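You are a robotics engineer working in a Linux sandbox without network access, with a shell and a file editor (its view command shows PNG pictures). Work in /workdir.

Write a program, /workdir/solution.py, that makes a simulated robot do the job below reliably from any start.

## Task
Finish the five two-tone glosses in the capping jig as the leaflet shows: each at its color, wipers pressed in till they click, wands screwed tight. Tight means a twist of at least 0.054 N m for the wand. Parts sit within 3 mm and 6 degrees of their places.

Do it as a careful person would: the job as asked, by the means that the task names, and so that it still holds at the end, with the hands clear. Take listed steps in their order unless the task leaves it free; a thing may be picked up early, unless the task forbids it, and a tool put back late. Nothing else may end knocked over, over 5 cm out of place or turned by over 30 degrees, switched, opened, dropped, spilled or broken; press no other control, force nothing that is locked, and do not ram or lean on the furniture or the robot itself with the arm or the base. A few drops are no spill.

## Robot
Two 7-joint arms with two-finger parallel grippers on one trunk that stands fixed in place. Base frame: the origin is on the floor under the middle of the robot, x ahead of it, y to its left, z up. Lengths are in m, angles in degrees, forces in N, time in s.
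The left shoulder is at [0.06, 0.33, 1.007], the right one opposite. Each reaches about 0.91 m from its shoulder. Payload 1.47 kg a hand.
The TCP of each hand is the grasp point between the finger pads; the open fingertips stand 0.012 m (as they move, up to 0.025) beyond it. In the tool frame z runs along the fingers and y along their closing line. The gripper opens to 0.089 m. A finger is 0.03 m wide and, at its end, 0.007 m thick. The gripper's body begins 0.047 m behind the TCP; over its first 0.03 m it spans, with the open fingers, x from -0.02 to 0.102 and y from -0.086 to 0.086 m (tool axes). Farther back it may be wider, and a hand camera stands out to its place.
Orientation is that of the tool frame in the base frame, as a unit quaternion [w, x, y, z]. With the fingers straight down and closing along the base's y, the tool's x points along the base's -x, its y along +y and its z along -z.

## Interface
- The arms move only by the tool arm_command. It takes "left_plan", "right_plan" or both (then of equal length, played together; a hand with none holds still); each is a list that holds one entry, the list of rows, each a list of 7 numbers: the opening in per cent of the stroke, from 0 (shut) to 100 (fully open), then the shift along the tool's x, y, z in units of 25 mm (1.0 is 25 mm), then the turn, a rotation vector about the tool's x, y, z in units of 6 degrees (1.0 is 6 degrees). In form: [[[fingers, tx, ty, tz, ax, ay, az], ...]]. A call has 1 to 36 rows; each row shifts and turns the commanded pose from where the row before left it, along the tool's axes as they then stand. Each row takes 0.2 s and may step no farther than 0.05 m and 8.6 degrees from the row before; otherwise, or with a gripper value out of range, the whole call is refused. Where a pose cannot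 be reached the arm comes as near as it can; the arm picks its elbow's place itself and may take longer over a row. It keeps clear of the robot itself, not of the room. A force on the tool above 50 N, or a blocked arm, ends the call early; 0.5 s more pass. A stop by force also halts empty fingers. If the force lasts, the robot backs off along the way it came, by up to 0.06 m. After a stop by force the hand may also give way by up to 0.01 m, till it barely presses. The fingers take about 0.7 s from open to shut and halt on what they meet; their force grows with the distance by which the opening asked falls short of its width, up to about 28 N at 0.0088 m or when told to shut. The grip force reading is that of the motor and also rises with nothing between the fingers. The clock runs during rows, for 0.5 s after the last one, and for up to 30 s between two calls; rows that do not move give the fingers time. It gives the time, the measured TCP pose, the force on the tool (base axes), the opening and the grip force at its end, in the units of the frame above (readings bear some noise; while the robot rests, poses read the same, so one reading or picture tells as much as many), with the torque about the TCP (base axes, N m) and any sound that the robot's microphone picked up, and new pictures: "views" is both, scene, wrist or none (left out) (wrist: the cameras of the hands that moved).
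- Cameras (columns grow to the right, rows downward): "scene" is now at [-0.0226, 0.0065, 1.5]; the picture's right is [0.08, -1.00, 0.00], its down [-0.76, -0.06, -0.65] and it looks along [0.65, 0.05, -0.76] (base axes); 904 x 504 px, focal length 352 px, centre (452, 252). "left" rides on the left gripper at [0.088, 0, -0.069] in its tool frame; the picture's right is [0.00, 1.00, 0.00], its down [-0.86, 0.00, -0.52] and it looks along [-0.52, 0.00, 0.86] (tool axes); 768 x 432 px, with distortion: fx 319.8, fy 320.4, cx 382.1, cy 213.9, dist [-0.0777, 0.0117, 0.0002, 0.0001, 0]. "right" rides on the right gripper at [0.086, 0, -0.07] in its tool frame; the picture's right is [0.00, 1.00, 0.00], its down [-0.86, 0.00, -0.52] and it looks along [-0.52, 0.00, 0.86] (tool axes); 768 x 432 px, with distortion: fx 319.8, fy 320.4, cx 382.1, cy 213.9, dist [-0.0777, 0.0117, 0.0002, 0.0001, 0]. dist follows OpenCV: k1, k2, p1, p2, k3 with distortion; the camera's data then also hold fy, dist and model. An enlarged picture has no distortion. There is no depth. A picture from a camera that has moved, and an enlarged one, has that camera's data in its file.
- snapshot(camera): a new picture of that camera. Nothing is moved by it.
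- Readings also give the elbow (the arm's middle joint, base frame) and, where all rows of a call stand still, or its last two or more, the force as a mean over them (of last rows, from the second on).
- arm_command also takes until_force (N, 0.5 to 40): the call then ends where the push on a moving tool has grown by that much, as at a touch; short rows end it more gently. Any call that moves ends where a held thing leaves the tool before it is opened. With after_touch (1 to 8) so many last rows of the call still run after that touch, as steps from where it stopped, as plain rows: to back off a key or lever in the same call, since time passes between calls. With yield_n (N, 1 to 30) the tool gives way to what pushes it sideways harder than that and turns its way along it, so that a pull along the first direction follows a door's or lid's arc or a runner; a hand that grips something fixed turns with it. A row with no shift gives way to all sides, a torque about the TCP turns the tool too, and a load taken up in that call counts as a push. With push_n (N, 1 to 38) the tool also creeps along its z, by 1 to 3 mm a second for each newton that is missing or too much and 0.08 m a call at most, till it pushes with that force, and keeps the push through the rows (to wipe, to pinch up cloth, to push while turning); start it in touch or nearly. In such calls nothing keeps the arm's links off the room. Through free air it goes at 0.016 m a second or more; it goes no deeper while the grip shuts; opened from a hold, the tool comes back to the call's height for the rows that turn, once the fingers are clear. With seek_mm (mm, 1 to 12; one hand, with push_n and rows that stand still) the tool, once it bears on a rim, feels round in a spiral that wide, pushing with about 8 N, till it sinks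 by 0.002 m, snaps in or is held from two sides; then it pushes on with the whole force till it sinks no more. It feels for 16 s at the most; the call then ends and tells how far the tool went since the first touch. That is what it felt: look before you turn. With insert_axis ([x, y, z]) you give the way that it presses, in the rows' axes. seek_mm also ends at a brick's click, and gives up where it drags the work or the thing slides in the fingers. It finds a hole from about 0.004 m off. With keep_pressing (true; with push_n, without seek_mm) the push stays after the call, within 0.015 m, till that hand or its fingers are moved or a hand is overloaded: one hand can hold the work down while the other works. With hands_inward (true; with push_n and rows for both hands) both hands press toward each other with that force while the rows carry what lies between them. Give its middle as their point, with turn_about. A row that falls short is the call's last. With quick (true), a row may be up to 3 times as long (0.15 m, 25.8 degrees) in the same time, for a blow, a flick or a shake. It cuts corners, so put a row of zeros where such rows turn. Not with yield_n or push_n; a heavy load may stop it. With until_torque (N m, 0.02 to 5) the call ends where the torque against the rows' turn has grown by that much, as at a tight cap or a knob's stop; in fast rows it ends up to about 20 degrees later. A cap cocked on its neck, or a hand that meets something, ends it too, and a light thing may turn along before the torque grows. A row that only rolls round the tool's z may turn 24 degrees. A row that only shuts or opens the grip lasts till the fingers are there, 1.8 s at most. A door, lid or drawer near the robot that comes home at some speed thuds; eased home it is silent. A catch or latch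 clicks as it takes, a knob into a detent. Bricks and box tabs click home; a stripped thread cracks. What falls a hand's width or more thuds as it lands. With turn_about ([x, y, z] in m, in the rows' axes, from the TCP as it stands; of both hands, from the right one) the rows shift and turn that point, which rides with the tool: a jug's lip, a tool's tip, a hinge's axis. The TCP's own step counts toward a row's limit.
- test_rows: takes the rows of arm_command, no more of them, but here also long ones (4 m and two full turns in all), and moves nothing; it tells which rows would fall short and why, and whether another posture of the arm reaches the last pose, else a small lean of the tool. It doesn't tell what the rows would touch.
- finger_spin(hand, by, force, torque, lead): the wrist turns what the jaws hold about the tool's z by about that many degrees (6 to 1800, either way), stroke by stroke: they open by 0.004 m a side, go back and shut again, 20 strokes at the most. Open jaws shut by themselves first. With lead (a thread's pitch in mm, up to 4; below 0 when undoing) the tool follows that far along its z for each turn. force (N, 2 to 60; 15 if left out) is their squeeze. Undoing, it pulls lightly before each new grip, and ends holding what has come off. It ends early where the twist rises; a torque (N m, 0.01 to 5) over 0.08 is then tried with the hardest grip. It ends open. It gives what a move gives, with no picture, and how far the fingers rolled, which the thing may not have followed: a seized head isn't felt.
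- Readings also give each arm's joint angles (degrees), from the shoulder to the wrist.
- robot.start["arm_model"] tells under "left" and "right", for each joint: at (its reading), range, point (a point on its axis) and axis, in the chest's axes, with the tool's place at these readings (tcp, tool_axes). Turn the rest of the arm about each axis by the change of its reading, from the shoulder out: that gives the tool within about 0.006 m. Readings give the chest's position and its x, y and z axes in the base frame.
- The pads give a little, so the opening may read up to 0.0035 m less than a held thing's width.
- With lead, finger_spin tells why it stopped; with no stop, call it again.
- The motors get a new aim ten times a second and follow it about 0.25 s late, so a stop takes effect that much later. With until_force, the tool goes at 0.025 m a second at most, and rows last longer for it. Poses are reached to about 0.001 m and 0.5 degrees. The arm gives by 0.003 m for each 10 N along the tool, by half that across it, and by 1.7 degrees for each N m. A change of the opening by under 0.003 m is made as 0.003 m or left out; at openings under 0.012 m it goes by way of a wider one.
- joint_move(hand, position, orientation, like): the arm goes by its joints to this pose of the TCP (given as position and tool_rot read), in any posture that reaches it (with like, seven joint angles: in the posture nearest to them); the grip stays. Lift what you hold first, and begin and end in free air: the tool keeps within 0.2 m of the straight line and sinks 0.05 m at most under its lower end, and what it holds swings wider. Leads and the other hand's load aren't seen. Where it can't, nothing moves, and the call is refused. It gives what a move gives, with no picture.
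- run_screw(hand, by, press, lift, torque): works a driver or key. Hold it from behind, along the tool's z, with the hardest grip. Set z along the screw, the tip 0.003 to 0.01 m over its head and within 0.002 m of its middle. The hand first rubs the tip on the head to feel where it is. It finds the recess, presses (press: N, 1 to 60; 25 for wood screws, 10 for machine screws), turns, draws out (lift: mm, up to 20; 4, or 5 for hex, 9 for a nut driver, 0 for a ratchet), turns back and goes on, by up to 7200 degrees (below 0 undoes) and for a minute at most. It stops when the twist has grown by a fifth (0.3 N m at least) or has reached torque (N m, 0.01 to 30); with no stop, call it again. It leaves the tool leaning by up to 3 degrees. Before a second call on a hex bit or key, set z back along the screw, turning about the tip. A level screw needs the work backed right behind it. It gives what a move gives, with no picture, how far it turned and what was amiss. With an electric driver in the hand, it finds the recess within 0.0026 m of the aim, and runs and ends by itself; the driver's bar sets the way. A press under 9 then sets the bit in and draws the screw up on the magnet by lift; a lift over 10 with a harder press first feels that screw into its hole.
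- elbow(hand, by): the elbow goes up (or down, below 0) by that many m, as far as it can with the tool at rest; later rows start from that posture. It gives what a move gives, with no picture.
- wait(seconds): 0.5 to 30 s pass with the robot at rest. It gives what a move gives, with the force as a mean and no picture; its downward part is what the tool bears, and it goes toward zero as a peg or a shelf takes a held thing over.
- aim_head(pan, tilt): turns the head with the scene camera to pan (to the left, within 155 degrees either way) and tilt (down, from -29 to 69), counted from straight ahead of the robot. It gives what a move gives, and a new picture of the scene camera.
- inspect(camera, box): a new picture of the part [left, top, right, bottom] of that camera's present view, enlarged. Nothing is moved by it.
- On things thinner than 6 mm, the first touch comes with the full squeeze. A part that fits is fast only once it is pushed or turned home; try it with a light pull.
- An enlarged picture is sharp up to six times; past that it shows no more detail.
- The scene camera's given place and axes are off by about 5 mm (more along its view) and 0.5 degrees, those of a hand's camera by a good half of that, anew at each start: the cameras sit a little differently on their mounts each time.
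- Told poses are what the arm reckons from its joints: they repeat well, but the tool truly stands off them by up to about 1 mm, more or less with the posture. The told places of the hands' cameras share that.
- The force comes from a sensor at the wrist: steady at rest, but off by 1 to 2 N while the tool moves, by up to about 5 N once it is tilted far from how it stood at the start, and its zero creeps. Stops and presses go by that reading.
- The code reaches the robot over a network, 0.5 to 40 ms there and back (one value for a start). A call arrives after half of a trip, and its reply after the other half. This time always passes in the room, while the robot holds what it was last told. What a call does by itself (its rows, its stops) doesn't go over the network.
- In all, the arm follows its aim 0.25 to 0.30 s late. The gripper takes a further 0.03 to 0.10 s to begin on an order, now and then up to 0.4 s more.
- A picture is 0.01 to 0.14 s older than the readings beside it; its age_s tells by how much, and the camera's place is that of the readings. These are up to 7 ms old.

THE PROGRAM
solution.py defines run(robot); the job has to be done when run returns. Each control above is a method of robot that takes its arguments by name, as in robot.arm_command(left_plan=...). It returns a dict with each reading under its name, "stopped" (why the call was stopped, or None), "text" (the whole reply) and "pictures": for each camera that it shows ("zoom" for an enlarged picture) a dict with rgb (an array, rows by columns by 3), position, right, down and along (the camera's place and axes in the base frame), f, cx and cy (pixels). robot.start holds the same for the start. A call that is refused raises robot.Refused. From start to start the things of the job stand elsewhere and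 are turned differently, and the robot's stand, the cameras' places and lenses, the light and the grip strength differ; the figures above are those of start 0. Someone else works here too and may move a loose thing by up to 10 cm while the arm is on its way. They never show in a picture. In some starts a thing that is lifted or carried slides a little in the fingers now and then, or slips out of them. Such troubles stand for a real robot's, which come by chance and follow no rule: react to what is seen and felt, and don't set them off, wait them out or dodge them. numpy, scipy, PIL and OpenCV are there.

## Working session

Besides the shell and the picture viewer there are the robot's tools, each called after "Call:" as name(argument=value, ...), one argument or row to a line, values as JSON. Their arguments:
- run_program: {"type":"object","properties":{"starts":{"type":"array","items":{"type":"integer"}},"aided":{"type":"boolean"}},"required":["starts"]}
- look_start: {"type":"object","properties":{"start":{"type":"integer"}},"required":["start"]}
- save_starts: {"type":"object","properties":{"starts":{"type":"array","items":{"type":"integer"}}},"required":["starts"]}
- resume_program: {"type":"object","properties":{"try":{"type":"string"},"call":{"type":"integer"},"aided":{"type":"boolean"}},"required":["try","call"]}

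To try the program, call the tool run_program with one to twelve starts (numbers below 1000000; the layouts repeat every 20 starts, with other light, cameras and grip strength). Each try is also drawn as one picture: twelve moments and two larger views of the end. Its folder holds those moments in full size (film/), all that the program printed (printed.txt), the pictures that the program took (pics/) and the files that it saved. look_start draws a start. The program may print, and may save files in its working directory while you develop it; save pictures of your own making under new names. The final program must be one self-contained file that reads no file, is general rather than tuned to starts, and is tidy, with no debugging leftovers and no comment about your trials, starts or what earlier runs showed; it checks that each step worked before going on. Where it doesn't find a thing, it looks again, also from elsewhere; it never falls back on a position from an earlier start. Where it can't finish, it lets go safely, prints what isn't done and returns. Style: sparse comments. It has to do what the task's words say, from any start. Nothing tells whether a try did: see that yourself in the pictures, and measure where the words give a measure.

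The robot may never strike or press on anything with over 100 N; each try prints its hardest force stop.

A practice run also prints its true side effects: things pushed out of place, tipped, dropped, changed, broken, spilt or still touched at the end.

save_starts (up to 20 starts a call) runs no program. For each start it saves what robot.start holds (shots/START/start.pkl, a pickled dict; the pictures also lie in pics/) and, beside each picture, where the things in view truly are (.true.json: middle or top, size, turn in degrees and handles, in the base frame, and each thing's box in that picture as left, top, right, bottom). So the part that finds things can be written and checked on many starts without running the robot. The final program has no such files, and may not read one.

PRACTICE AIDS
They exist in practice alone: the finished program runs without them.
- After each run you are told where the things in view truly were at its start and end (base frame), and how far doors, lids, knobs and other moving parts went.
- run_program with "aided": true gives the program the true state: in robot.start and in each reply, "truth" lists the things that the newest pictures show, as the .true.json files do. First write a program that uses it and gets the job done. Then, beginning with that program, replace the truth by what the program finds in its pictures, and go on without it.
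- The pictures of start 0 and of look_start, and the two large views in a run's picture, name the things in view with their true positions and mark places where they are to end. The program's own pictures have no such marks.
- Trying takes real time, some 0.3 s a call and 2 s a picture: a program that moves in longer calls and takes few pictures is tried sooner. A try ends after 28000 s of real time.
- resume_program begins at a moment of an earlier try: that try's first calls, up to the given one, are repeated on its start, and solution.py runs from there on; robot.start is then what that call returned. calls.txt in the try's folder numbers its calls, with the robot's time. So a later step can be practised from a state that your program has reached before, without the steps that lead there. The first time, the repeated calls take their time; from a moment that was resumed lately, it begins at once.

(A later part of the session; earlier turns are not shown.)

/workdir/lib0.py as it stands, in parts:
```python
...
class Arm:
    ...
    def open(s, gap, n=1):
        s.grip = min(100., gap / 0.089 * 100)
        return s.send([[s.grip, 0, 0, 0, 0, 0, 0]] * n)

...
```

```bash
cd /workdir && cut -c1-260 runs/011_start13/log.txt
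cat > show.py <<'E'
import sys, pickle, cv2, numpy as np
def load(run):
    import glob
    return pickle.load(open(glob.glob(f'runs/{run}*/log.pkl')[0], 'rb'))
def pic(e, fits=True, gamma=0.75):
    im = cv2.imdecode(e['png'], 1)[:, :, ::-1]
    im = (255 * (im / 255.) ** gamma).astype(np.uint8).copy()
    if fits:
        for f in e['fits']:
            if f['share'] < 0.5 and len(e['fits']) > 4: continue
            for u, v in f['uv']:
                if abs(u) < 3000 and abs(v) < 3000: cv2.circle(im, (int(round(u)), int(round(v))), 1, (0, 0, 255), -1)
    im = cv2.resize(im, (768, 432))
    cv2.putText(im, f"{e['n']} {e['where']} " + ' '.join(f"{f['share']:.2f}" for f in e['fits'][:6]), (5, 18), 0, 0.55, (0, 255, 255), 1)
    return im
def sheet(ims, cols=2, out='v/a.png', scale=1):
    while len(ims) % cols: ims.append(ims[0] * 0)
    im = np.vstack([np.hstack(ims[i:i + cols]) for i in range(0, len(ims), cols)])
    cv2.imwrite(out, cv2.resize(im, None, fx=scale, fy=scale, interpolation=cv2.INTER_AREA))
if __name__ == '__main__':
    L = load(sys.argv[1]); args = [a for a in sys.argv[2:] if a != 'raw']
    E = [e for e in L if any(str(e['n']) == a or (not a.isdigit() and a in e['where']) for a in args)]
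    n = len(E); cols = 2 if n <= 6 else 3 if n <= 12 else 4
    sheet([pic(e, 'raw' not in sys.argv) for e in E], cols, scale={2: 1, 3: .8, 4: .62}[cols])
E
```

```text
   1 t=2 l get_ready/move n=6  p=[ 399.9  234.4 1100. ] h=180.0 l=0.0 gap=88.8 gf=0.1 F=[0.0, 0.1, -0.1] Tz=0.0   
   2 t=4 l get_ready n=9  p=[ 400.3  234.4 1099.8] h=-0.1 l=0.2 gap=88.8 gf=0.2 F=[0.2, 0.2, -0.1] Tz=0.01   
   3 t=6 l get_ready/park/travel/move n=8  p=[ 360.1  360.4 1080.6] h=-0.2 l=0.2 gap=88.8 gf=0.1 F=[0.0, 0.4, 0.0] Tz=0.01   
   4 t=9 r get_ready/move n=7  p=[ 400.2 -451.8 1099.5] h=-179.9 l=0.0 gap=88.8 gf=0.0 F=[-0.1, -0.1, -0.2] Tz=0.01   
   5 t=11 r get_ready n=9  p=[ 400.9 -452.7 1099.7] h=0.3 l=0.1 gap=88.8 gf=0.0 F=[-0.3, 0.0, 0.2] Tz=0.0   
   6 t=13 r get_ready/park/travel/move n=7  p=[ 360.2 -360.4 1079.1] h=0.0 l=0.0 gap=88.8 gf=0.1 F=[-0.4, -0.1, 0.3] Tz=0.01   
   7 t=16 l find_jig/travel/move n=15  p=[ 549.9   49.8 1060.3] h=0.1 l=31.0 gap=88.8 gf=0.1 F=[-0.1, 0.4, -0.9] Tz=-0.06   
   8 snapshot find_jig/_look/look {'camera': 'left'}
       fit find_jig/fit_jig jig_outline p=[726.5  49.  794.5] yaw=0.1 tilt=0.0 share=0.99 moved=[-0.4  0.6  0.5] err=[ 1.5 -1.   0.5] dyaw=0.1 truetilt=0
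   9 t=20 l calibrate/stand_at/travel/move n=10  p=[636.9  48.7 850.5] h=0.1 l=31.0 gap=88.8 gf=0.1 F=[0.0, 0.6, -0.7] Tz=-0.07   
  10 t=22 l calibrate/calibrate n=6  p=[636.9  48.7 850.7] h=0.1 l=31.0 gap=88.8 gf=0.1 F=[0.0, 0.5, -0.6] Tz=-0.06   
  11 inspect calibrate/calibrate/_look/look {'camera': 'left', 'box': [87, 243, 394, 416]}
  12 inspect calibrate/calibrate/_look/look {'camera': 'left', 'box': [369, 243, 677, 416]}
  13 t=24 l calibrate/calibrate n=6  p=[636.9  48.7 850.7] h=0.1 l=31.0 gap=50.0 gf=0.1 F=[0.1, 0.6, -0.7] Tz=-0.06   
  14 inspect calibrate/calibrate/_look/look {'camera': 'left', 'box': [224, 218, 539, 395]}
  15 t=26 l calibrate/calibrate n=6  p=[636.9  48.7 850.7] h=0.1 l=31.0 gap=20.0 gf=0.0 F=[0.0, 0.5, -0.6] Tz=-0.06   
  16 inspect calibrate/calibrate/_look/look {'camera': 'left', 'box': [240, 222, 523, 381]}
       fit calibrate/calibrate <lambda> p=[2.6 0.6 0.5] yaw=-0.0 tilt=0.2 share=0.99 moved=[-0.1 -0.4  1.2] 
  17 t=29 l read_jig/stand_at/travel/move n=7  p=[601.8  48.8 874.8] h=0.0 l=31.0 gap=20.0 gf=0.0 F=[0.1, 0.7, -0.6] Tz=-0.07   
  18 inspect read_jig/_look/look {'camera': 'left', 'box': [139, 0, 624, 273]}
       fit read_jig/fit_jig jig_outline p=[724.2  49.5 793.6] yaw=0.0 tilt=0.0 share=1.00 moved=[ 0.8  0.5 -0.9] err=[-0.8 -0.5 -0.4] dyaw=0.0 truetilt=0
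  19 t=30 l match_colours/survey/open_to n=1  p=[601.9  48.8 874.9] h=0.0 l=31.0 gap=88.8 gf=0.0 F=[0.1, 0.7, -0.6] Tz=-0.07   
  20 t=34 l match_colours/survey/travel/move n=18  p=[ 654.2  329.8 1060.1] h=-0.1 l=14.8 gap=88.8 gf=0.0 F=[0.0, 0.5, -0.3] Tz=-0.03   
  21 inspect match_colours/survey/_look/look {'camera': 'left', 'box': [176, 51, 564, 269]}
       fit match_colours/survey/find_parts/locate barrel_outline p=[676.4 390.8 834.6] yaw=11.8 tilt=0.0 share=0.82 moved=[0.  0.2 0. ] err=[-1.6 -0.2 -0.4] dyaw=0.8 truetilt=0
       fit match_colours/survey/find_parts/locate barrel_outline p=[697.9 438.4 834.6] yaw=3.7 tilt=0.0 share=0.78 moved=[0.  0.2 0. ] err=[-1.1 -0.6 -0.4] dyaw=0.7 truetilt=0
       fit match_colours/survey/find_parts/locate barrel_outline p=[703.3 345.9 834.6] yaw=-5.0 tilt=0.0 share=0.91 moved=[-0.1 -0.2  0. ] err=[-1.7 -1.1 -0.4] dyaw=0.0 truetilt=0
       fit match_colours/survey/find_parts/locate barrel_outline p=[708.5 254.  834.6] yaw=-1.5 tilt=0.0 share=0.86 moved=[0.1 0.4 0. ] err=[-1.5 -1.  -0.4] dyaw=-0.5 truetilt=0
       fit match_colours/survey/find_parts/locate barrel_outline p=[681.8 298.8 834.6] yaw=7.7 tilt=0.0 share=0.89 moved=[-0.1  0.1  0. ] err=[-1.2 -1.2 -0.4] dyaw=0.7 truetilt=0
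  22 t=38 l match_colours/survey/travel/move n=7  p=[ 594.4  269.7 1060.4] h=0.0 l=14.8 gap=88.8 gf=0.0 F=[0.0, 0.4, -0.3] Tz=-0.02   
  23 inspect match_colours/survey/_look/look {'camera': 'left', 'box': [176, 51, 564, 269]}
       fit match_colours/survey/find_parts/locate barrel_outline p=[676.5 390.9 834.6] yaw=9.9 tilt=0.0 share=0.75 moved=[-0.  0.  0.] err=[-1.5 -0.1 -0.4] dyaw=-1.1 truetilt=0
       fit match_colours/survey/find_parts/locate barrel_outline p=[698.  438.2 834.6] yaw=3.0 tilt=0.0 share=0.80 moved=[-0.1 -0.1  0. ] err=[-1.  -0.8 -0.4] dyaw=-0.0 truetilt=0
       fit match_colours/survey/find_parts/locate barrel_outline p=[703.2 346.4 834.6] yaw=-5.5 tilt=0.0 share=0.75 moved=[0.2 0.  0. ] err=[-1.8 -0.6 -0.4] dyaw=-0.5 truetilt=0
       fit match_colours/survey/find_parts/locate barrel_outline p=[681.1 298.5 834.6] yaw=7.5 tilt=0.0 share=0.69 moved=[-0.5  0.1  0. ] err=[-1.9 -1.5 -0.4] dyaw=0.5 truetilt=0
       fit match_colours/survey/find_parts/locate barrel_outline p=[708.6 254.3 834.6] yaw=-1.1 tilt=0.0 share=0.89 moved=[ 0.1 -0.   0. ] err=[-1.4 -0.7 -0.4] dyaw=-0.1 truetilt=0
  24 t=40 l match_colours/survey/open_to n=1  p=[ 594.5  269.6 1060.3] h=-0.1 l=14.8 gap=31.3 gf=0.0 F=[-0.1, 0.3, -0.3] Tz=-0.02   
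  25 t=43 l pick/travel/move n=11  p=[708.9 254.6 876.7] h=-1.6 l=0.1 gap=31.3 gf=0.0 F=[-0.2, 0.1, 0.1] Tz=0.01   
  26 inspect pick/_look/look {'camera': 'left', 'box': [230, 125, 538, 298]}
       fit pick/locate barrel_outline p=[708.4 254.8 834.6] yaw=-0.7 tilt=0.0 share=0.71 moved=[-0.1  0.1  0. ] err=[-1.6 -0.2 -0.4] dyaw=0.3 truetilt=0
  27 t=44 l pick/move n=2  p=[707.5 255.6 874.6] h=-0.3 l=7.8 gap=31.3 gf=0.1 F=[-0.1, 0.2, -0.5] Tz=-0.01   
  28 t=45 l pick/home_in/move n=3  p=[706.9 254.8 864.5] h=-1.0 l=7.9 gap=31.3 gf=0.0 F=[0.0, 0.2, 0.1] Tz=0.0   
  29 t=47 l pick/move n=9 {'until_force': 4} p=[706.9 254.4 825.7] h=-1.0 l=7.9 gap=31.3 gf=0.1 F=[0.0, 0.4, -0.2] Tz=0.0   
  30 t=48 l pick/open_to n=1  p=[706.8 254.4 825.6] h=-0.5 l=7.9 gap=24.0 gf=21.9 F=[-0.1, 0.3, 0.0] Tz=0.01   
  31 t=50 l pick/move n=4  p=[706.8 254.5 837.7] h=-0.5 l=7.9 gap=24.0 gf=22.0 F=[0.0, 0.3, -0.4] Tz=0.0   
  32 t=53 l insert/aim_at/travel/move n=14  p=[722.2  99.9 867.8] h=0.4 l=8.1 gap=24.0 gf=21.9 F=[-0.1, 0.3, -0.4] Tz=0.0   
  33 inspect insert/aim_at/_look/look {'camera': 'left', 'box': [138, 135, 629, 411]}
       fit insert/aim_at/fit_held barrel_outline p=[724.3  99.5 877.2] yaw=0.2 tilt=0.3 share=0.81 moved=[ 1.2 -0.   1.1] err=[-0.7 -0.5 -0.8] dyaw=0.2 truetilt=1
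       HELD barrel was=[ 2.8  0.  -8.7] change=[1.4 0.  0. ] turn=[ 0.  -0.3 -0. ]
       fit insert/aim_at/locate jig_outline p=[724.1  49.2 793.6] yaw=0.0 tilt=0.0 share=0.86 moved=[-0.2  0.2  0. ] err=[-0.9 -0.8 -0.4] dyaw=0.0 truetilt=0
  34 t=54 l insert/move n=2  p=[721.2  99.2 868.3] h=0.4 l=8.1 gap=24.0 gf=22.1 F=[0.0, 0.5, -0.4] Tz=-0.01   
  35 t=55 l insert/home_in/move n=2  p=[720.5  99.1 862.2] h=-0.1 l=8.5 gap=24.0 gf=21.7 F=[-0.1, 0.3, -0.4] Tz=-0.01   
  36 t=56 l insert/home_in/move n=2  p=[721.3  98.6 857.8] h=0.3 l=8.1 gap=24.0 gf=21.8 F=[0.0, 0.4, -0.4] Tz=0.01   
  37 t=59 l insert/move n=11 {'until_force': 4} p=[721.9  99.3 831.6] h=0.3 l=8.1 gap=24.0 gf=22.0 F=[0.4, 0.6, 2.1] Tz=0.01   
  38 t=60 l insert/open_to n=1  p=[721.2  99.1 829.9] h=0.4 l=8.1 gap=31.3 gf=0.1 F=[-0.2, 0.5, 0.0] Tz=0.0   
  39 t=63 l pick/travel/move n=13  p=[681.8 298.9 874.7] h=7.7 l=0.0 gap=31.3 gf=0.1 F=[0.1, 0.2, 0.3] Tz=0.01   
  40 inspect pick/_look/look {'camera': 'left', 'box': [226, 125, 539, 300]}
       fit pick/locate barrel_outline p=[682.  298.7 834.6] yaw=7.2 tilt=0.0 share=0.69 moved=[ 0.2 -0.   0. ] err=[-1.  -1.3 -0.4] dyaw=0.2 truetilt=0
  41 t=65 l pick/move n=4  p=[678.9 298.8 871.9] h=7.1 l=18.1 gap=31.3 gf=0.2 F=[0.2, 0.4, -0.3] Tz=-0.04   
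  42 t=66 l pick/home_in/move n=2  p=[678.6 297.6 864.7] h=7.1 l=17.8 gap=31.3 gf=0.0 F=[0.0, 0.4, -0.1] Tz=-0.02   
  43 t=68 l pick/move n=9 {'until_force': 4} p=[679.1 297.9 825. ] h=7.1 l=17.9 gap=31.3 gf=0.1 F=[-0.2, 0.6, 0.0] Tz=-0.03   
  44 t=69 l pick/open_to n=1  p=[678.9 298.  824.8] h=7.1 l=18.2 gap=24.0 gf=21.9 F=[-0.1, 0.6, -0.2] Tz=-0.02   
  45 t=71 l pick/move n=4  p=[679.2 297.6 837.4] h=7.1 l=18.2 gap=24.0 gf=21.8 F=[-0.1, 0.4, -0.6] Tz=-0.02   
  46 t=75 l insert/aim_at/travel/move n=18  p=[721.   -1.6 866.3] h=-0.3 l=18.4 gap=24.0 gf=21.5 F=[-0.1, 0.4, -0.5] Tz=-0.02   
  47 inspect insert/aim_at/_look/look {'camera': 'left', 'box': [168, 161, 597, 402]}
       fit insert/aim_at/fit_held barrel_outline p=[724.9  -1.8 876.5] yaw=-0.2 tilt=0.1 share=0.74 moved=[-0.3 -0.1 -1.1] err=[-1.1  0.2 -0.5] dyaw=-0.2 truetilt=0
       HELD barrel was=[ 6.   0.  -8.3] change=[ 1.7  0.1 -0.1] turn=[ 0.   0.1 -0. ]
       fit insert/aim_at/locate jig_outline p=[724.1  49.6 793.6] yaw=0.0 tilt=0.0 share=0.79 moved=[-0.2  0.1  0. ] err=[-0.9 -0.4 -0.4] dyaw=0.0 truetilt=0
  48 t=76 l insert/move n=2  p=[719.6  -0.4 866.8] h=-0.3 l=18.4 gap=24.0 gf=22.1 F=[-0.1, 0.4, -0.5] Tz=-0.02   
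  49 t=77 l insert/home_in/move n=2  p=[719.   -0.7 859.9] h=0.1 l=17.9 gap=24.0 gf=22.3 F=[-0.2, 0.5, -0.6] Tz=-0.02   
  50 t=78 l insert/home_in/move n=2  p=[719.4  -0.7 857.4] h=-0.2 l=18.1 gap=24.0 gf=22.1 F=[0.0, 0.2, -0.4] Tz=-0.01   
  51 t=81 l insert/move n=11 {'until_force': 4} p=[719.9  -0.4 830.3] h=-0.1 l=18.3 gap=24.0 gf=22.2 F=[0.8, 1.6, 0.6] Tz=0.0 stopped in row 11 (left hand): the force on the tool changed by as much as was asked; the commanded pose now lies on the row's line, a
  52 t=83 l insert/open_to n=1  p=[719.9  -0.4 830.3] h=0.0 l=18.3 gap=31.3 gf=0.0 F=[-0.1, 0.3, -0.2] Tz=-0.02   
  53 t=87 l pick/travel/move n=17  p=[702.4 346.1 877.1] h=-5.4 l=0.1 gap=31.3 gf=0.1 F=[0.1, 0.2, 0.3] Tz=0.01   
  54 inspect pick/_look/look {'camera': 'left', 'box': [228, 123, 535, 295]}
       fit pick/locate barrel_outline p=[703.3 346.4 834.6] yaw=-4.8 tilt=0.0 share=0.73 moved=[0.1 0.  0. ] err=[-1.7 -0.6 -0.4] dyaw=0.2 truetilt=0
  55 t=88 l pick/move n=2  p=[702.3 346.2 875.2] h=-4.9 l=5.0 gap=31.3 gf=0.0 F=[0.0, 0.4, 0.2] Tz=0.01   
  56 t=89 l pick/home_in/move n=3  p=[702.  346.4 864.3] h=-4.9 l=5.0 gap=31.3 gf=0.0 F=[-0.2, 0.4, 0.1] Tz=0.0   
  57 t=92 l pick/move n=9 {'until_force': 4} p=[702.3 346.5 826.1] h=-4.4 l=4.8 gap=31.3 gf=0.0 F=[0.0, 0.4, 0.2] Tz=0.01   
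  58 t=92 l pick/open_to n=1  p=[702.3 346.6 826.2] h=-4.4 l=4.8 gap=24.0 gf=21.7 F=[-0.4, 0.6, 0.5] Tz=0.02   
  59 t=94 l pick/move n=4  p=[702.4 346.8 838.3] h=-4.4 l=4.8 gap=24.0 gf=21.9 F=[0.1, 0.3, 0.0] Tz=0.01   
  60 t=98 l insert/aim_at/travel/move n=15  p=[724.1 149.8 869. ] h=0.5 l=4.7 gap=24.0 gf=21.6 F=[-0.3, 0.3, -0.2] Tz=0.0   
  61 inspect insert/aim_at/_look/look {'camera': 'left', 'box': [130, 128, 635, 412]}
       fit insert/aim_at/fit_held barrel_outline p=[725.  149.6 878.8] yaw=0.2 tilt=3.2 share=0.68 moved=[-0.6 -0.1 -0.5] err=[-1.  -0.4  0.8] dyaw=0.2 truetilt=0
       HELD barrel was=[ 1.7  0.  -8.3] change=[ 0.9  0.1 -0.6] turn=[0.  3.5 0. ]
       fit insert/aim_at/locate jig_outline p=[723.8  49.1 793.6] yaw=0.0 tilt=0.0 share=0.69 moved=[0.  0.1 0. ] err=[-1.2 -0.9 -0.4] dyaw=0.0 truetilt=0
  62 t=99 l insert/move n=2  p=[722.6 149.  868.7] h=0.5 l=1.4 gap=24.0 gf=21.7 F=[0.0, 0.2, 0.0] Tz=0.01   
  63 t=100 l insert/home_in/move n=2  p=[721.4 149.6 863.3] h=0.6 l=1.4 gap=24.0 gf=21.8 F=[-0.3, 0.5, 0.1] Tz=0.02   
  64 t=101 l insert/home_in/move n=2  p=[721.5 149.  859. ] h=0.6 l=1.4 gap=24.0 gf=21.4 F=[-0.1, 0.3, 0.0] Tz=0.01   
  65 t=102 l insert/move n=11 {'until_force': 4} p=[721.7 149.  855.4] h=0.6 l=1.4 gap=24.0 gf=21.8 F=[0.1, 0.3, 0.5] Tz=0.01 stopped in row 3 (left hand): the force on the tool changed by as much as was asked; the commanded pose now lies on the row's line, as
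  66 t=103 l insert/move n=3  p=[720.8 149.3 868.1] h=0.5 l=1.4 gap=24.0 gf=22.3 F=[-0.4, 0.4, -0.1] Tz=0.02   
  67 t=106 l insert/aim_at/travel/move n=9  p=[721.3 149.5 867.3] h=0.6 l=1.4 gap=24.0 gf=22.4 F=[-0.2, 0.3, 0.0] Tz=0.01   
  68 inspect insert/aim_at/_look/look {'camera': 'left', 'box': [117, 115, 648, 414]}
       fit insert/aim_at/fit_held barrel_outline p=[720.8 149.4 873.9] yaw=0.2 tilt=0.4 share=0.61 moved=[-0.6 -0.  -0.7] err=[-1.2 -0.6 -3.1] dyaw=0.2 truetilt=4
       HELD barrel was=[ 2.6  0.1 -8.8] change=[-2.1  0.   2.6] turn=[-0.   0.6 -0. ]
       fit insert/aim_at/locate jig_outline p=[724.   49.2 793.6] yaw=0.0 tilt=0.0 share=0.72 moved=[0.2 0.3 0. ] err=[-1.  -0.8 -0.4] dyaw=0.0 truetilt=0
  69 t=107 l insert/move n=2  p=[722.8 149.4 870.4] h=0.5 l=0.9 gap=24.0 gf=21.8 F=[-0.2, 0.3, -0.2] Tz=0.03   
  70 t=108 l insert/home_in/move n=2  p=[723.5 149.3 865.2] h=0.6 l=0.7 gap=24.0 gf=22.0 F=[-0.2, 0.4, -0.1] Tz=0.02   
  71 t=109 l insert/home_in/move n=2  p=[723.4 149.  861.2] h=0.0 l=0.7 gap=24.0 gf=21.4 F=[-0.2, 0.2, -0.1] Tz=0.01   
  72 t=110 l insert/move n=11 {'until_force': 4} p=[723.8 149.1 855.3] h=0.0 l=0.7 gap=24.0 gf=22.2 F=[0.0, 0.5, 0.7] Tz=0.02 stopped in row 5 (left hand): the force on the tool changed by as much as was asked; the commanded pose now lies on the row's line, as
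  73 t=112 l insert/move n=3  p=[722.6 149.2 870.5] h=0.5 l=0.9 gap=24.0 gf=21.8 F=[-0.2, 0.1, -0.1] Tz=0.02   
  74 t=114 l insert/aim_at/travel/move n=9  p=[723.1 149.9 870.5] h=0.5 l=0.9 gap=24.0 gf=22.1 F=[-0.2, 0.2, -0.2] Tz=0.01   
  75 inspect insert/aim_at/_look/look {'camera': 'left', 'box': [123, 116, 644, 409]}
       fit insert/aim_at/fit_held barrel_outline p=[722.2 149.5 876.8] yaw=0.2 tilt=0.3 share=0.63 moved=[-1.  -0.  -1.2] err=[-0.8 -0.5 -3.2] dyaw=0.2 truetilt=4
       HELD barrel was=[ 0.5  0.1 -6.2] change=[-0.3  0.   0.2] turn=[-0.   0.2  0. ]
       fit insert/aim_at/locate jig_outline p=[723.8  49.1 793.6] yaw=0.0 tilt=0.0 share=0.70 moved=[0.1 0.1 0. ] err=[-1.2 -0.9 -0.4] dyaw=0.0 truetilt=0
  76 t=115 l insert/move n=2  p=[723.2 149.9 870.7] h=0.5 l=0.9 gap=24.0 gf=21.6 F=[-0.3, 0.3, -0.1] Tz=0.01   
  77 t=116 l insert/home_in/move n=2  p=[722.6 149.1 865. ] h=0.5 l=0.7 gap=24.0 gf=21.9 F=[-0.1, 0.4, -0.2] Tz=0.02   
  78 t=117 l insert/home_in/move n=2  p=[722.5 150.2 862.1] h=0.6 l=0.7 gap=24.0 gf=21.2 F=[-0.2, 0.2, -0.2] Tz=0.03   
  79 t=119 l insert/move n=11 {'until_force': 4} p=[723.  149.7 855.3] h=0.6 l=0.6 gap=24.0 gf=22.0 F=[-0.1, 0.4, 0.8] Tz=0.03 stopped in row 4 (left hand): the force on the tool changed by as much as was asked; the commanded pose now lies on the row's line, a
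  80 t=120 l insert/move n=3  p=[722.7 149.1 870.6] h=0.6 l=0.7 gap=24.0 gf=22.1 F=[-0.1, 0.3, -0.1] Tz=0.02   
  81 t=122 l insert/aim_at/travel/move n=9  p=[723.7 149.9 870.2] h=0.5 l=0.7 gap=24.0 gf=21.8 F=[-0.1, 0.3, 0.0] Tz=0.02   
  82 inspect insert/aim_at/_look/look {'camera': 'left', 'box': [123, 116, 644, 409]}
       fit insert/aim_at/fit_held barrel_outline p=[722.5 149.5 876.3] yaw=0.2 tilt=0.3 share=0.63 moved=[-0.1 -0.  -0.2] err=[-1.5 -0.5 -3.7] dyaw=0.2 truetilt=4
       HELD barrel was=[ 0.3  0.1 -6. ] change=[-0.1  0.   0.2] turn=[ 0.  -0.1 -0. ]
       fit insert/aim_at/locate jig_outline p=[723.6  48.9 793.6] yaw=0.0 tilt=0.0 share=0.70 moved=[-0.2 -0.1  0. ] err=[-1.4 -1.1 -0.4] dyaw=0.0 truetilt=0
  83 t=123 l insert/move n=2  p=[722.1 148.1 870.4] h=0.5 l=0.7 gap=24.0 gf=22.2 F=[-0.2, 0.5, -0.2] Tz=0.02   
  84 t=124 l insert/home_in/move n=2  p=[723.4 149.  866.1] h=0.5 l=0.6 gap=24.0 gf=22.1 F=[-0.2, 0.3, -0.2] Tz=0.02   
  85 t=125 l insert/home_in/move n=2  p=[723.  148.7 860.9] h=0.5 l=0.7 gap=24.0 gf=21.5 F=[0.0, 0.2, -0.5] Tz=0.03   
  86 t=127 l insert/move n=11 {'until_force': 4} p=[723.5 148.9 855.4] h=0.5 l=0.8 gap=24.0 gf=22.1 F=[-0.1, 0.2, 0.6] Tz=0.03 stopped in row 5 (left hand): the force on the tool changed by as much as was asked; the commanded pose now lies on the row's line, a
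  87 t=128 l insert/move n=3  p=[722.8 148.1 870.5] h=0.5 l=0.9 gap=24.0 gf=21.6 F=[-0.3, 0.2, -0.2] Tz=0.02   
  88 t=131 l insert/aim_at/travel/move n=9  p=[723.4 149.5 870.3] h=0.5 l=0.8 gap=24.0 gf=21.6 F=[0.0, 0.1, -0.1] Tz=0.01   
  89 inspect insert/aim_at/_look/look {'camera': 'left', 'box': [122, 116, 643, 409]}
       fit insert/aim_at/fit_held barrel_outline p=[722.5 149.2 876.3] yaw=0.2 tilt=0.4 share=0.62 moved=[ 0.  0. -0.] err=[-1.5  0.2 -3.7] dyaw=0.2 truetilt=4
       HELD barrel was=[ 0.2  0.1 -5.8] change=[ 0. -0.  0.] turn=[-0.   0.1  0. ]
       fit insert/aim_at/locate jig_outline p=[723.9  49.2 793.6] yaw=0.0 tilt=0.0 share=0.70 moved=[-0.3  0.2  0. ] err=[-1.1 -0.8 -0.4] dyaw=0.0 truetilt=0
  90 t=132 l insert/move n=2  p=[723.5 147.7 870.5] h=0.5 l=0.9 gap=24.0 gf=21.9 F=[-0.1, 0.1, -0.1] Tz=0.01   
  91 t=133 l insert/home_in/move n=2  p=[723.5 149.1 865.6] h=0.5 l=0.4 gap=24.0 gf=21.5 F=[-0.2, 0.3, -0.2] Tz=0.02   
  92 t=134 l insert/home_in/move n=2  p=[724.2 148.2 861.6] h=0.5 l=0.4 gap=24.0 gf=21.7 F=[-0.1, 0.2, 0.1] Tz=0.03   
  93 t=135 l insert/move n=11 {'until_force': 4} p=[725.1 148.9 855. ] h=0.6 l=0.7 gap=24.0 gf=21.6 F=[1.0, 0.5, 0.2] Tz=0.03 stopped in row 5 (left hand): the force on the tool changed by as much as was asked; the commanded pose now lies on the row's line, as
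  94 t=137 l insert/move n=3  p=[722.7 148.4 870.4] h=-0.1 l=0.5 gap=24.0 gf=22.0 F=[-0.4, 0.3, -0.2] Tz=0.02   
  95 t=139 l insert/aim_at/travel/move n=9  p=[722.8 148.5 870.6] h=-0.1 l=0.5 gap=24.0 gf=21.8 F=[-0.2, 0.0, 0.0] Tz=0.02   
  96 inspect insert/aim_at/_look/look {'camera': 'left', 'box': [120, 114, 644, 409]}
       fit insert/aim_at/fit_held barrel_outline p=[722.2 148.2 876.7] yaw=-0.5 tilt=0.2 share=0.64 moved=[-0.9  0.  -1.1] err=[-0.8 -0.8 -3.3] dyaw=-0.5 truetilt=4
       HELD barrel was=[ 0.2  0.1 -5.8] change=[-0.1 -0.   0.1] turn=[0. 0. 0.]
       fit insert/aim_at/locate jig_outline p=[723.7  49.1 793.6] yaw=0.0 tilt=0.0 share=0.73 moved=[-0.1  0.1  0. ] err=[-1.3 -0.9 -0.4] dyaw=0.0 truetilt=0
  97 t=140 l insert/move n=2  p=[722.8 148.5 870.7] h=-0.1 l=0.5 gap=24.0 gf=21.8 F=[-0.1, 0.1, 0.0] Tz=0.02   
  98 t=141 l insert/home_in/move n=2  p=[724.7 148.7 866. ] h=0.5 l=0.5 gap=24.0 gf=21.7 F=[-0.5, 0.2, 0.0] Tz=0.02   
  99 t=142 l insert/home_in/move n=2  p=[724.3 149.3 861.6] h=0.5 l=0.5 gap=24.0 gf=22.4 F=[-0.3, 0.2, 0.0] Tz=0.02   
 100 t=144 l insert/move n=11 {'until_force': 4} p=[725.7 150.  850. ] h=0.3 l=1.3 gap=24.0 gf=22.1 F=[0.7, 0.7, -0.3] Tz=0.03 stopped in row 6 (left hand): the force on the tool changed by as much as was asked; the commanded pose now lies on the row's line, a
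 101 t=146 l insert/move n=4  p=[723.3 148.6 871.4] h=0.5 l=0.2 gap=24.0 gf=22.0 F=[-0.2, 0.2, -0.2] Tz=0.03   
 102 t=148 l insert/aim_at/travel/move n=9  p=[723.4 148.8 871.9] h=0.5 l=0.2 gap=24.0 gf=21.9 F=[0.0, 0.0, 0.0] Tz=0.01   
 103 inspect insert/aim_at/_look/look {'camera': 'left', 'box': [120, 113, 645, 409]}
       fit insert/aim_at/fit_held barrel_outline p=[722.7 148.3 878.1] yaw=0.1 tilt=0.8 share=0.67 moved=[ 0.2 -0.   0.1] err=[-0.3 -0.7 -3.9] dyaw=0.1 truetilt=5
       HELD barrel was=[ 0.1  0.1 -5.7] change=[ 0.2  0.  -0.1] turn=[ 0.  -0.1  0. ]
       fit insert/aim_at/locate jig_outline p=[723.5  49.  793.6] yaw=0.0 tilt=0.0 share=0.71 moved=[ 0.3 -0.   0. ] err=[-1.5 -1.  -0.4] dyaw=0.0 truetilt=0
 104 t=149 l insert/move n=2  p=[722.6 149.3 871.3] h=0.5 l=0.2 gap=24.0 gf=21.8 F=[-0.1, 0.1, 0.0] Tz=0.01   
 105 t=150 l insert/home_in/move n=2  p=[723.1 149.8 865.2] h=0.5 l=0.5 gap=24.0 gf=22.1 F=[-0.2, 0.0, -0.3] Tz=0.02   
 106 t=151 l insert/home_in/move n=2  p=[723.8 148.9 862.3] h=0.5 l=0.5 gap=24.0 gf=21.2 F=[-0.5, 0.1, -0.1] Tz=0.01   
 107 t=153 l insert/move n=11 {'until_force': 4} p=[723.8 149.1 855.1] h=0.3 l=1.0 gap=24.0 gf=22.4 F=[0.1, 0.4, 0.3] Tz=0.01 stopped in row 5 (left hand): the force on the tool changed by as much as was asked; the commanded pose now lies on the row's line, as
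 108 t=154 l insert/move n=3  p=[723.1 150.2 870.7] h=0.3 l=0.4 gap=24.0 gf=22.4 F=[-0.2, 0.2, 0.0] Tz=0.02   
```

```bash
cd /workdir && grep -m1 -o "stopped in row.*" runs/011_start13/log.txt; python3 show.py 011 21 26 33 47 61 68
```

```text
stopped in row 11 (left hand): the force on the tool changed by as much as was asked; the commanded pose now lies on the row's line, as far along as the tool got  ["stopped in row 11 (left hand): the force on the tool changed by as much as was asked; the commanded pose now lies on the row's line, as far along as the tool got"]
```

View /workdir/v/a.png

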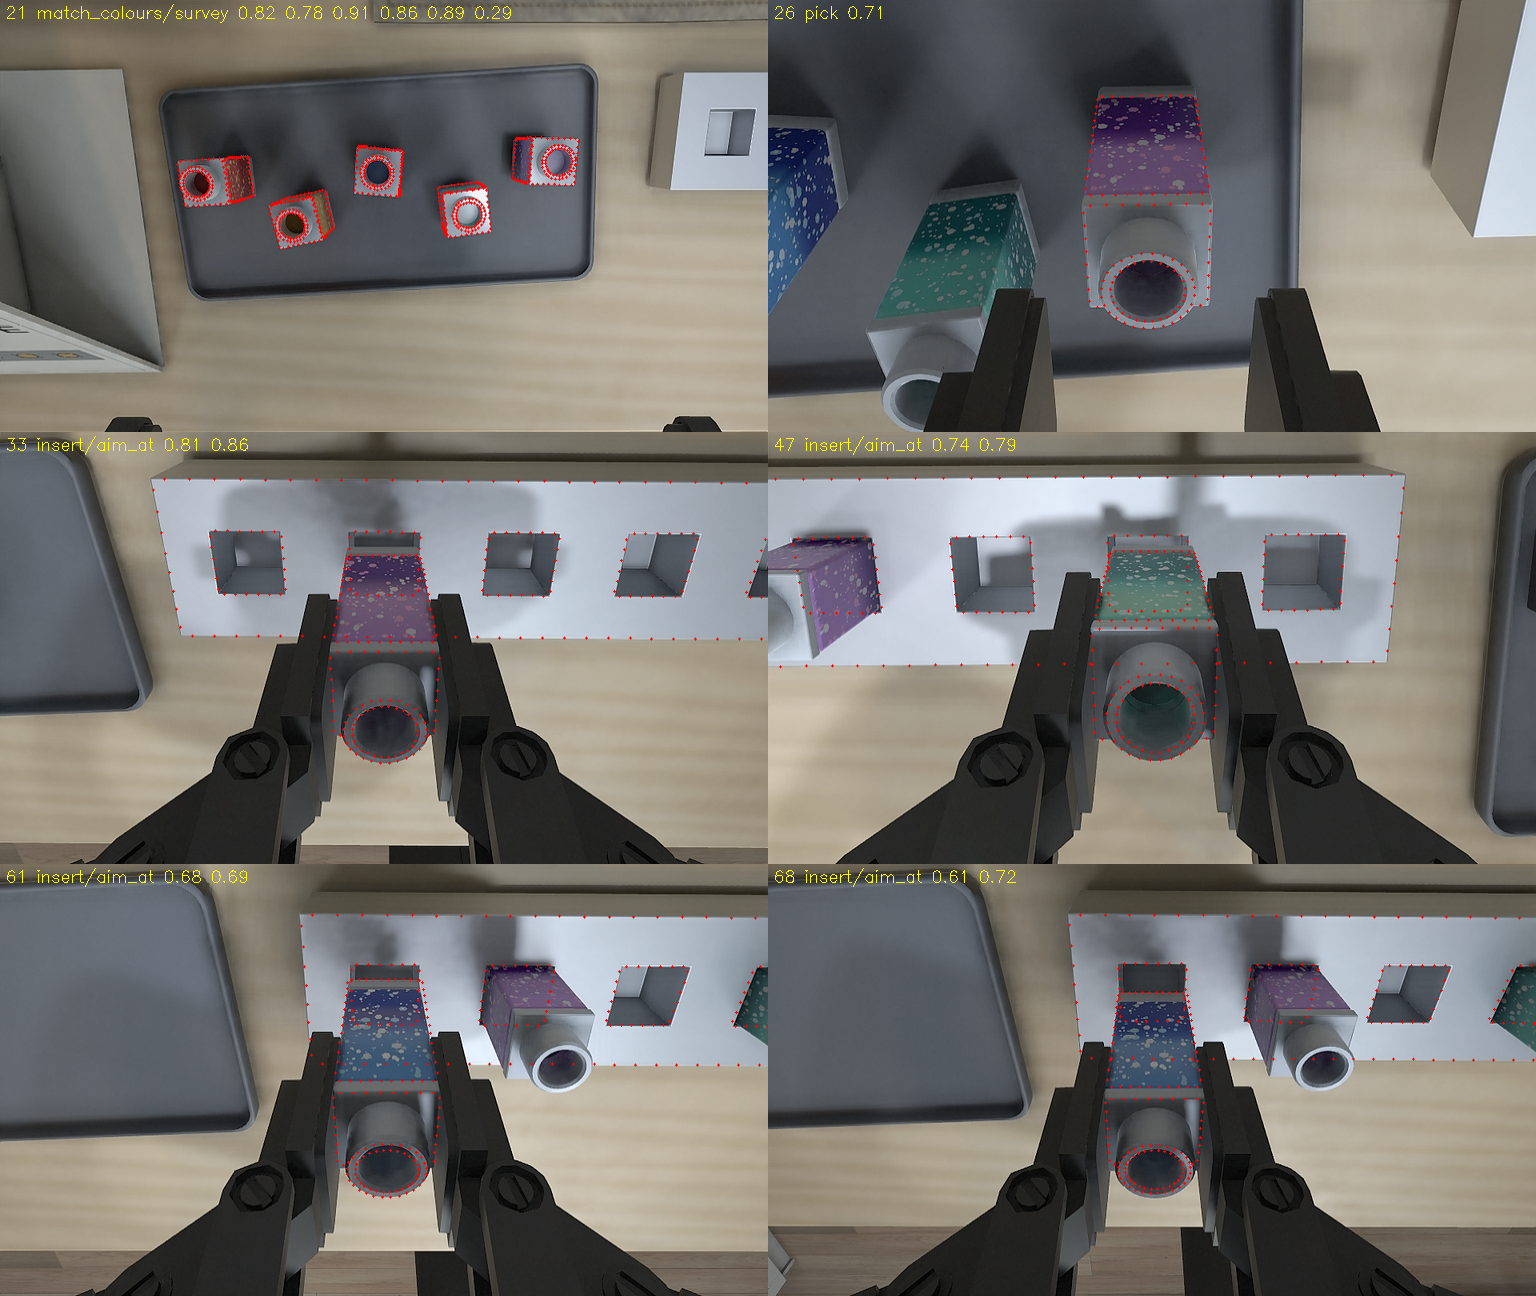

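```bash
cd /workdir && python3 - <<'E'
from show import *
L = {e['n']: e for e in load('011')}
ims = []
for n, (x0, x1, y0, y1) in ((26, (290, 470, 70, 345)), (54, (290, 470, 70, 345)), (33, (300, 470, 85, 345)), (47, (300, 470, 85, 345))):
    im = pic(L[n], False, 0.6)[y0:y1, x0:x1]
    ims.append(cv2.resize(im, (480, 760), interpolation=cv2.INTER_CUBIC))
cv2.imwrite('v/a.png', np.hstack(ims))
E
```

```text
(no output)
```

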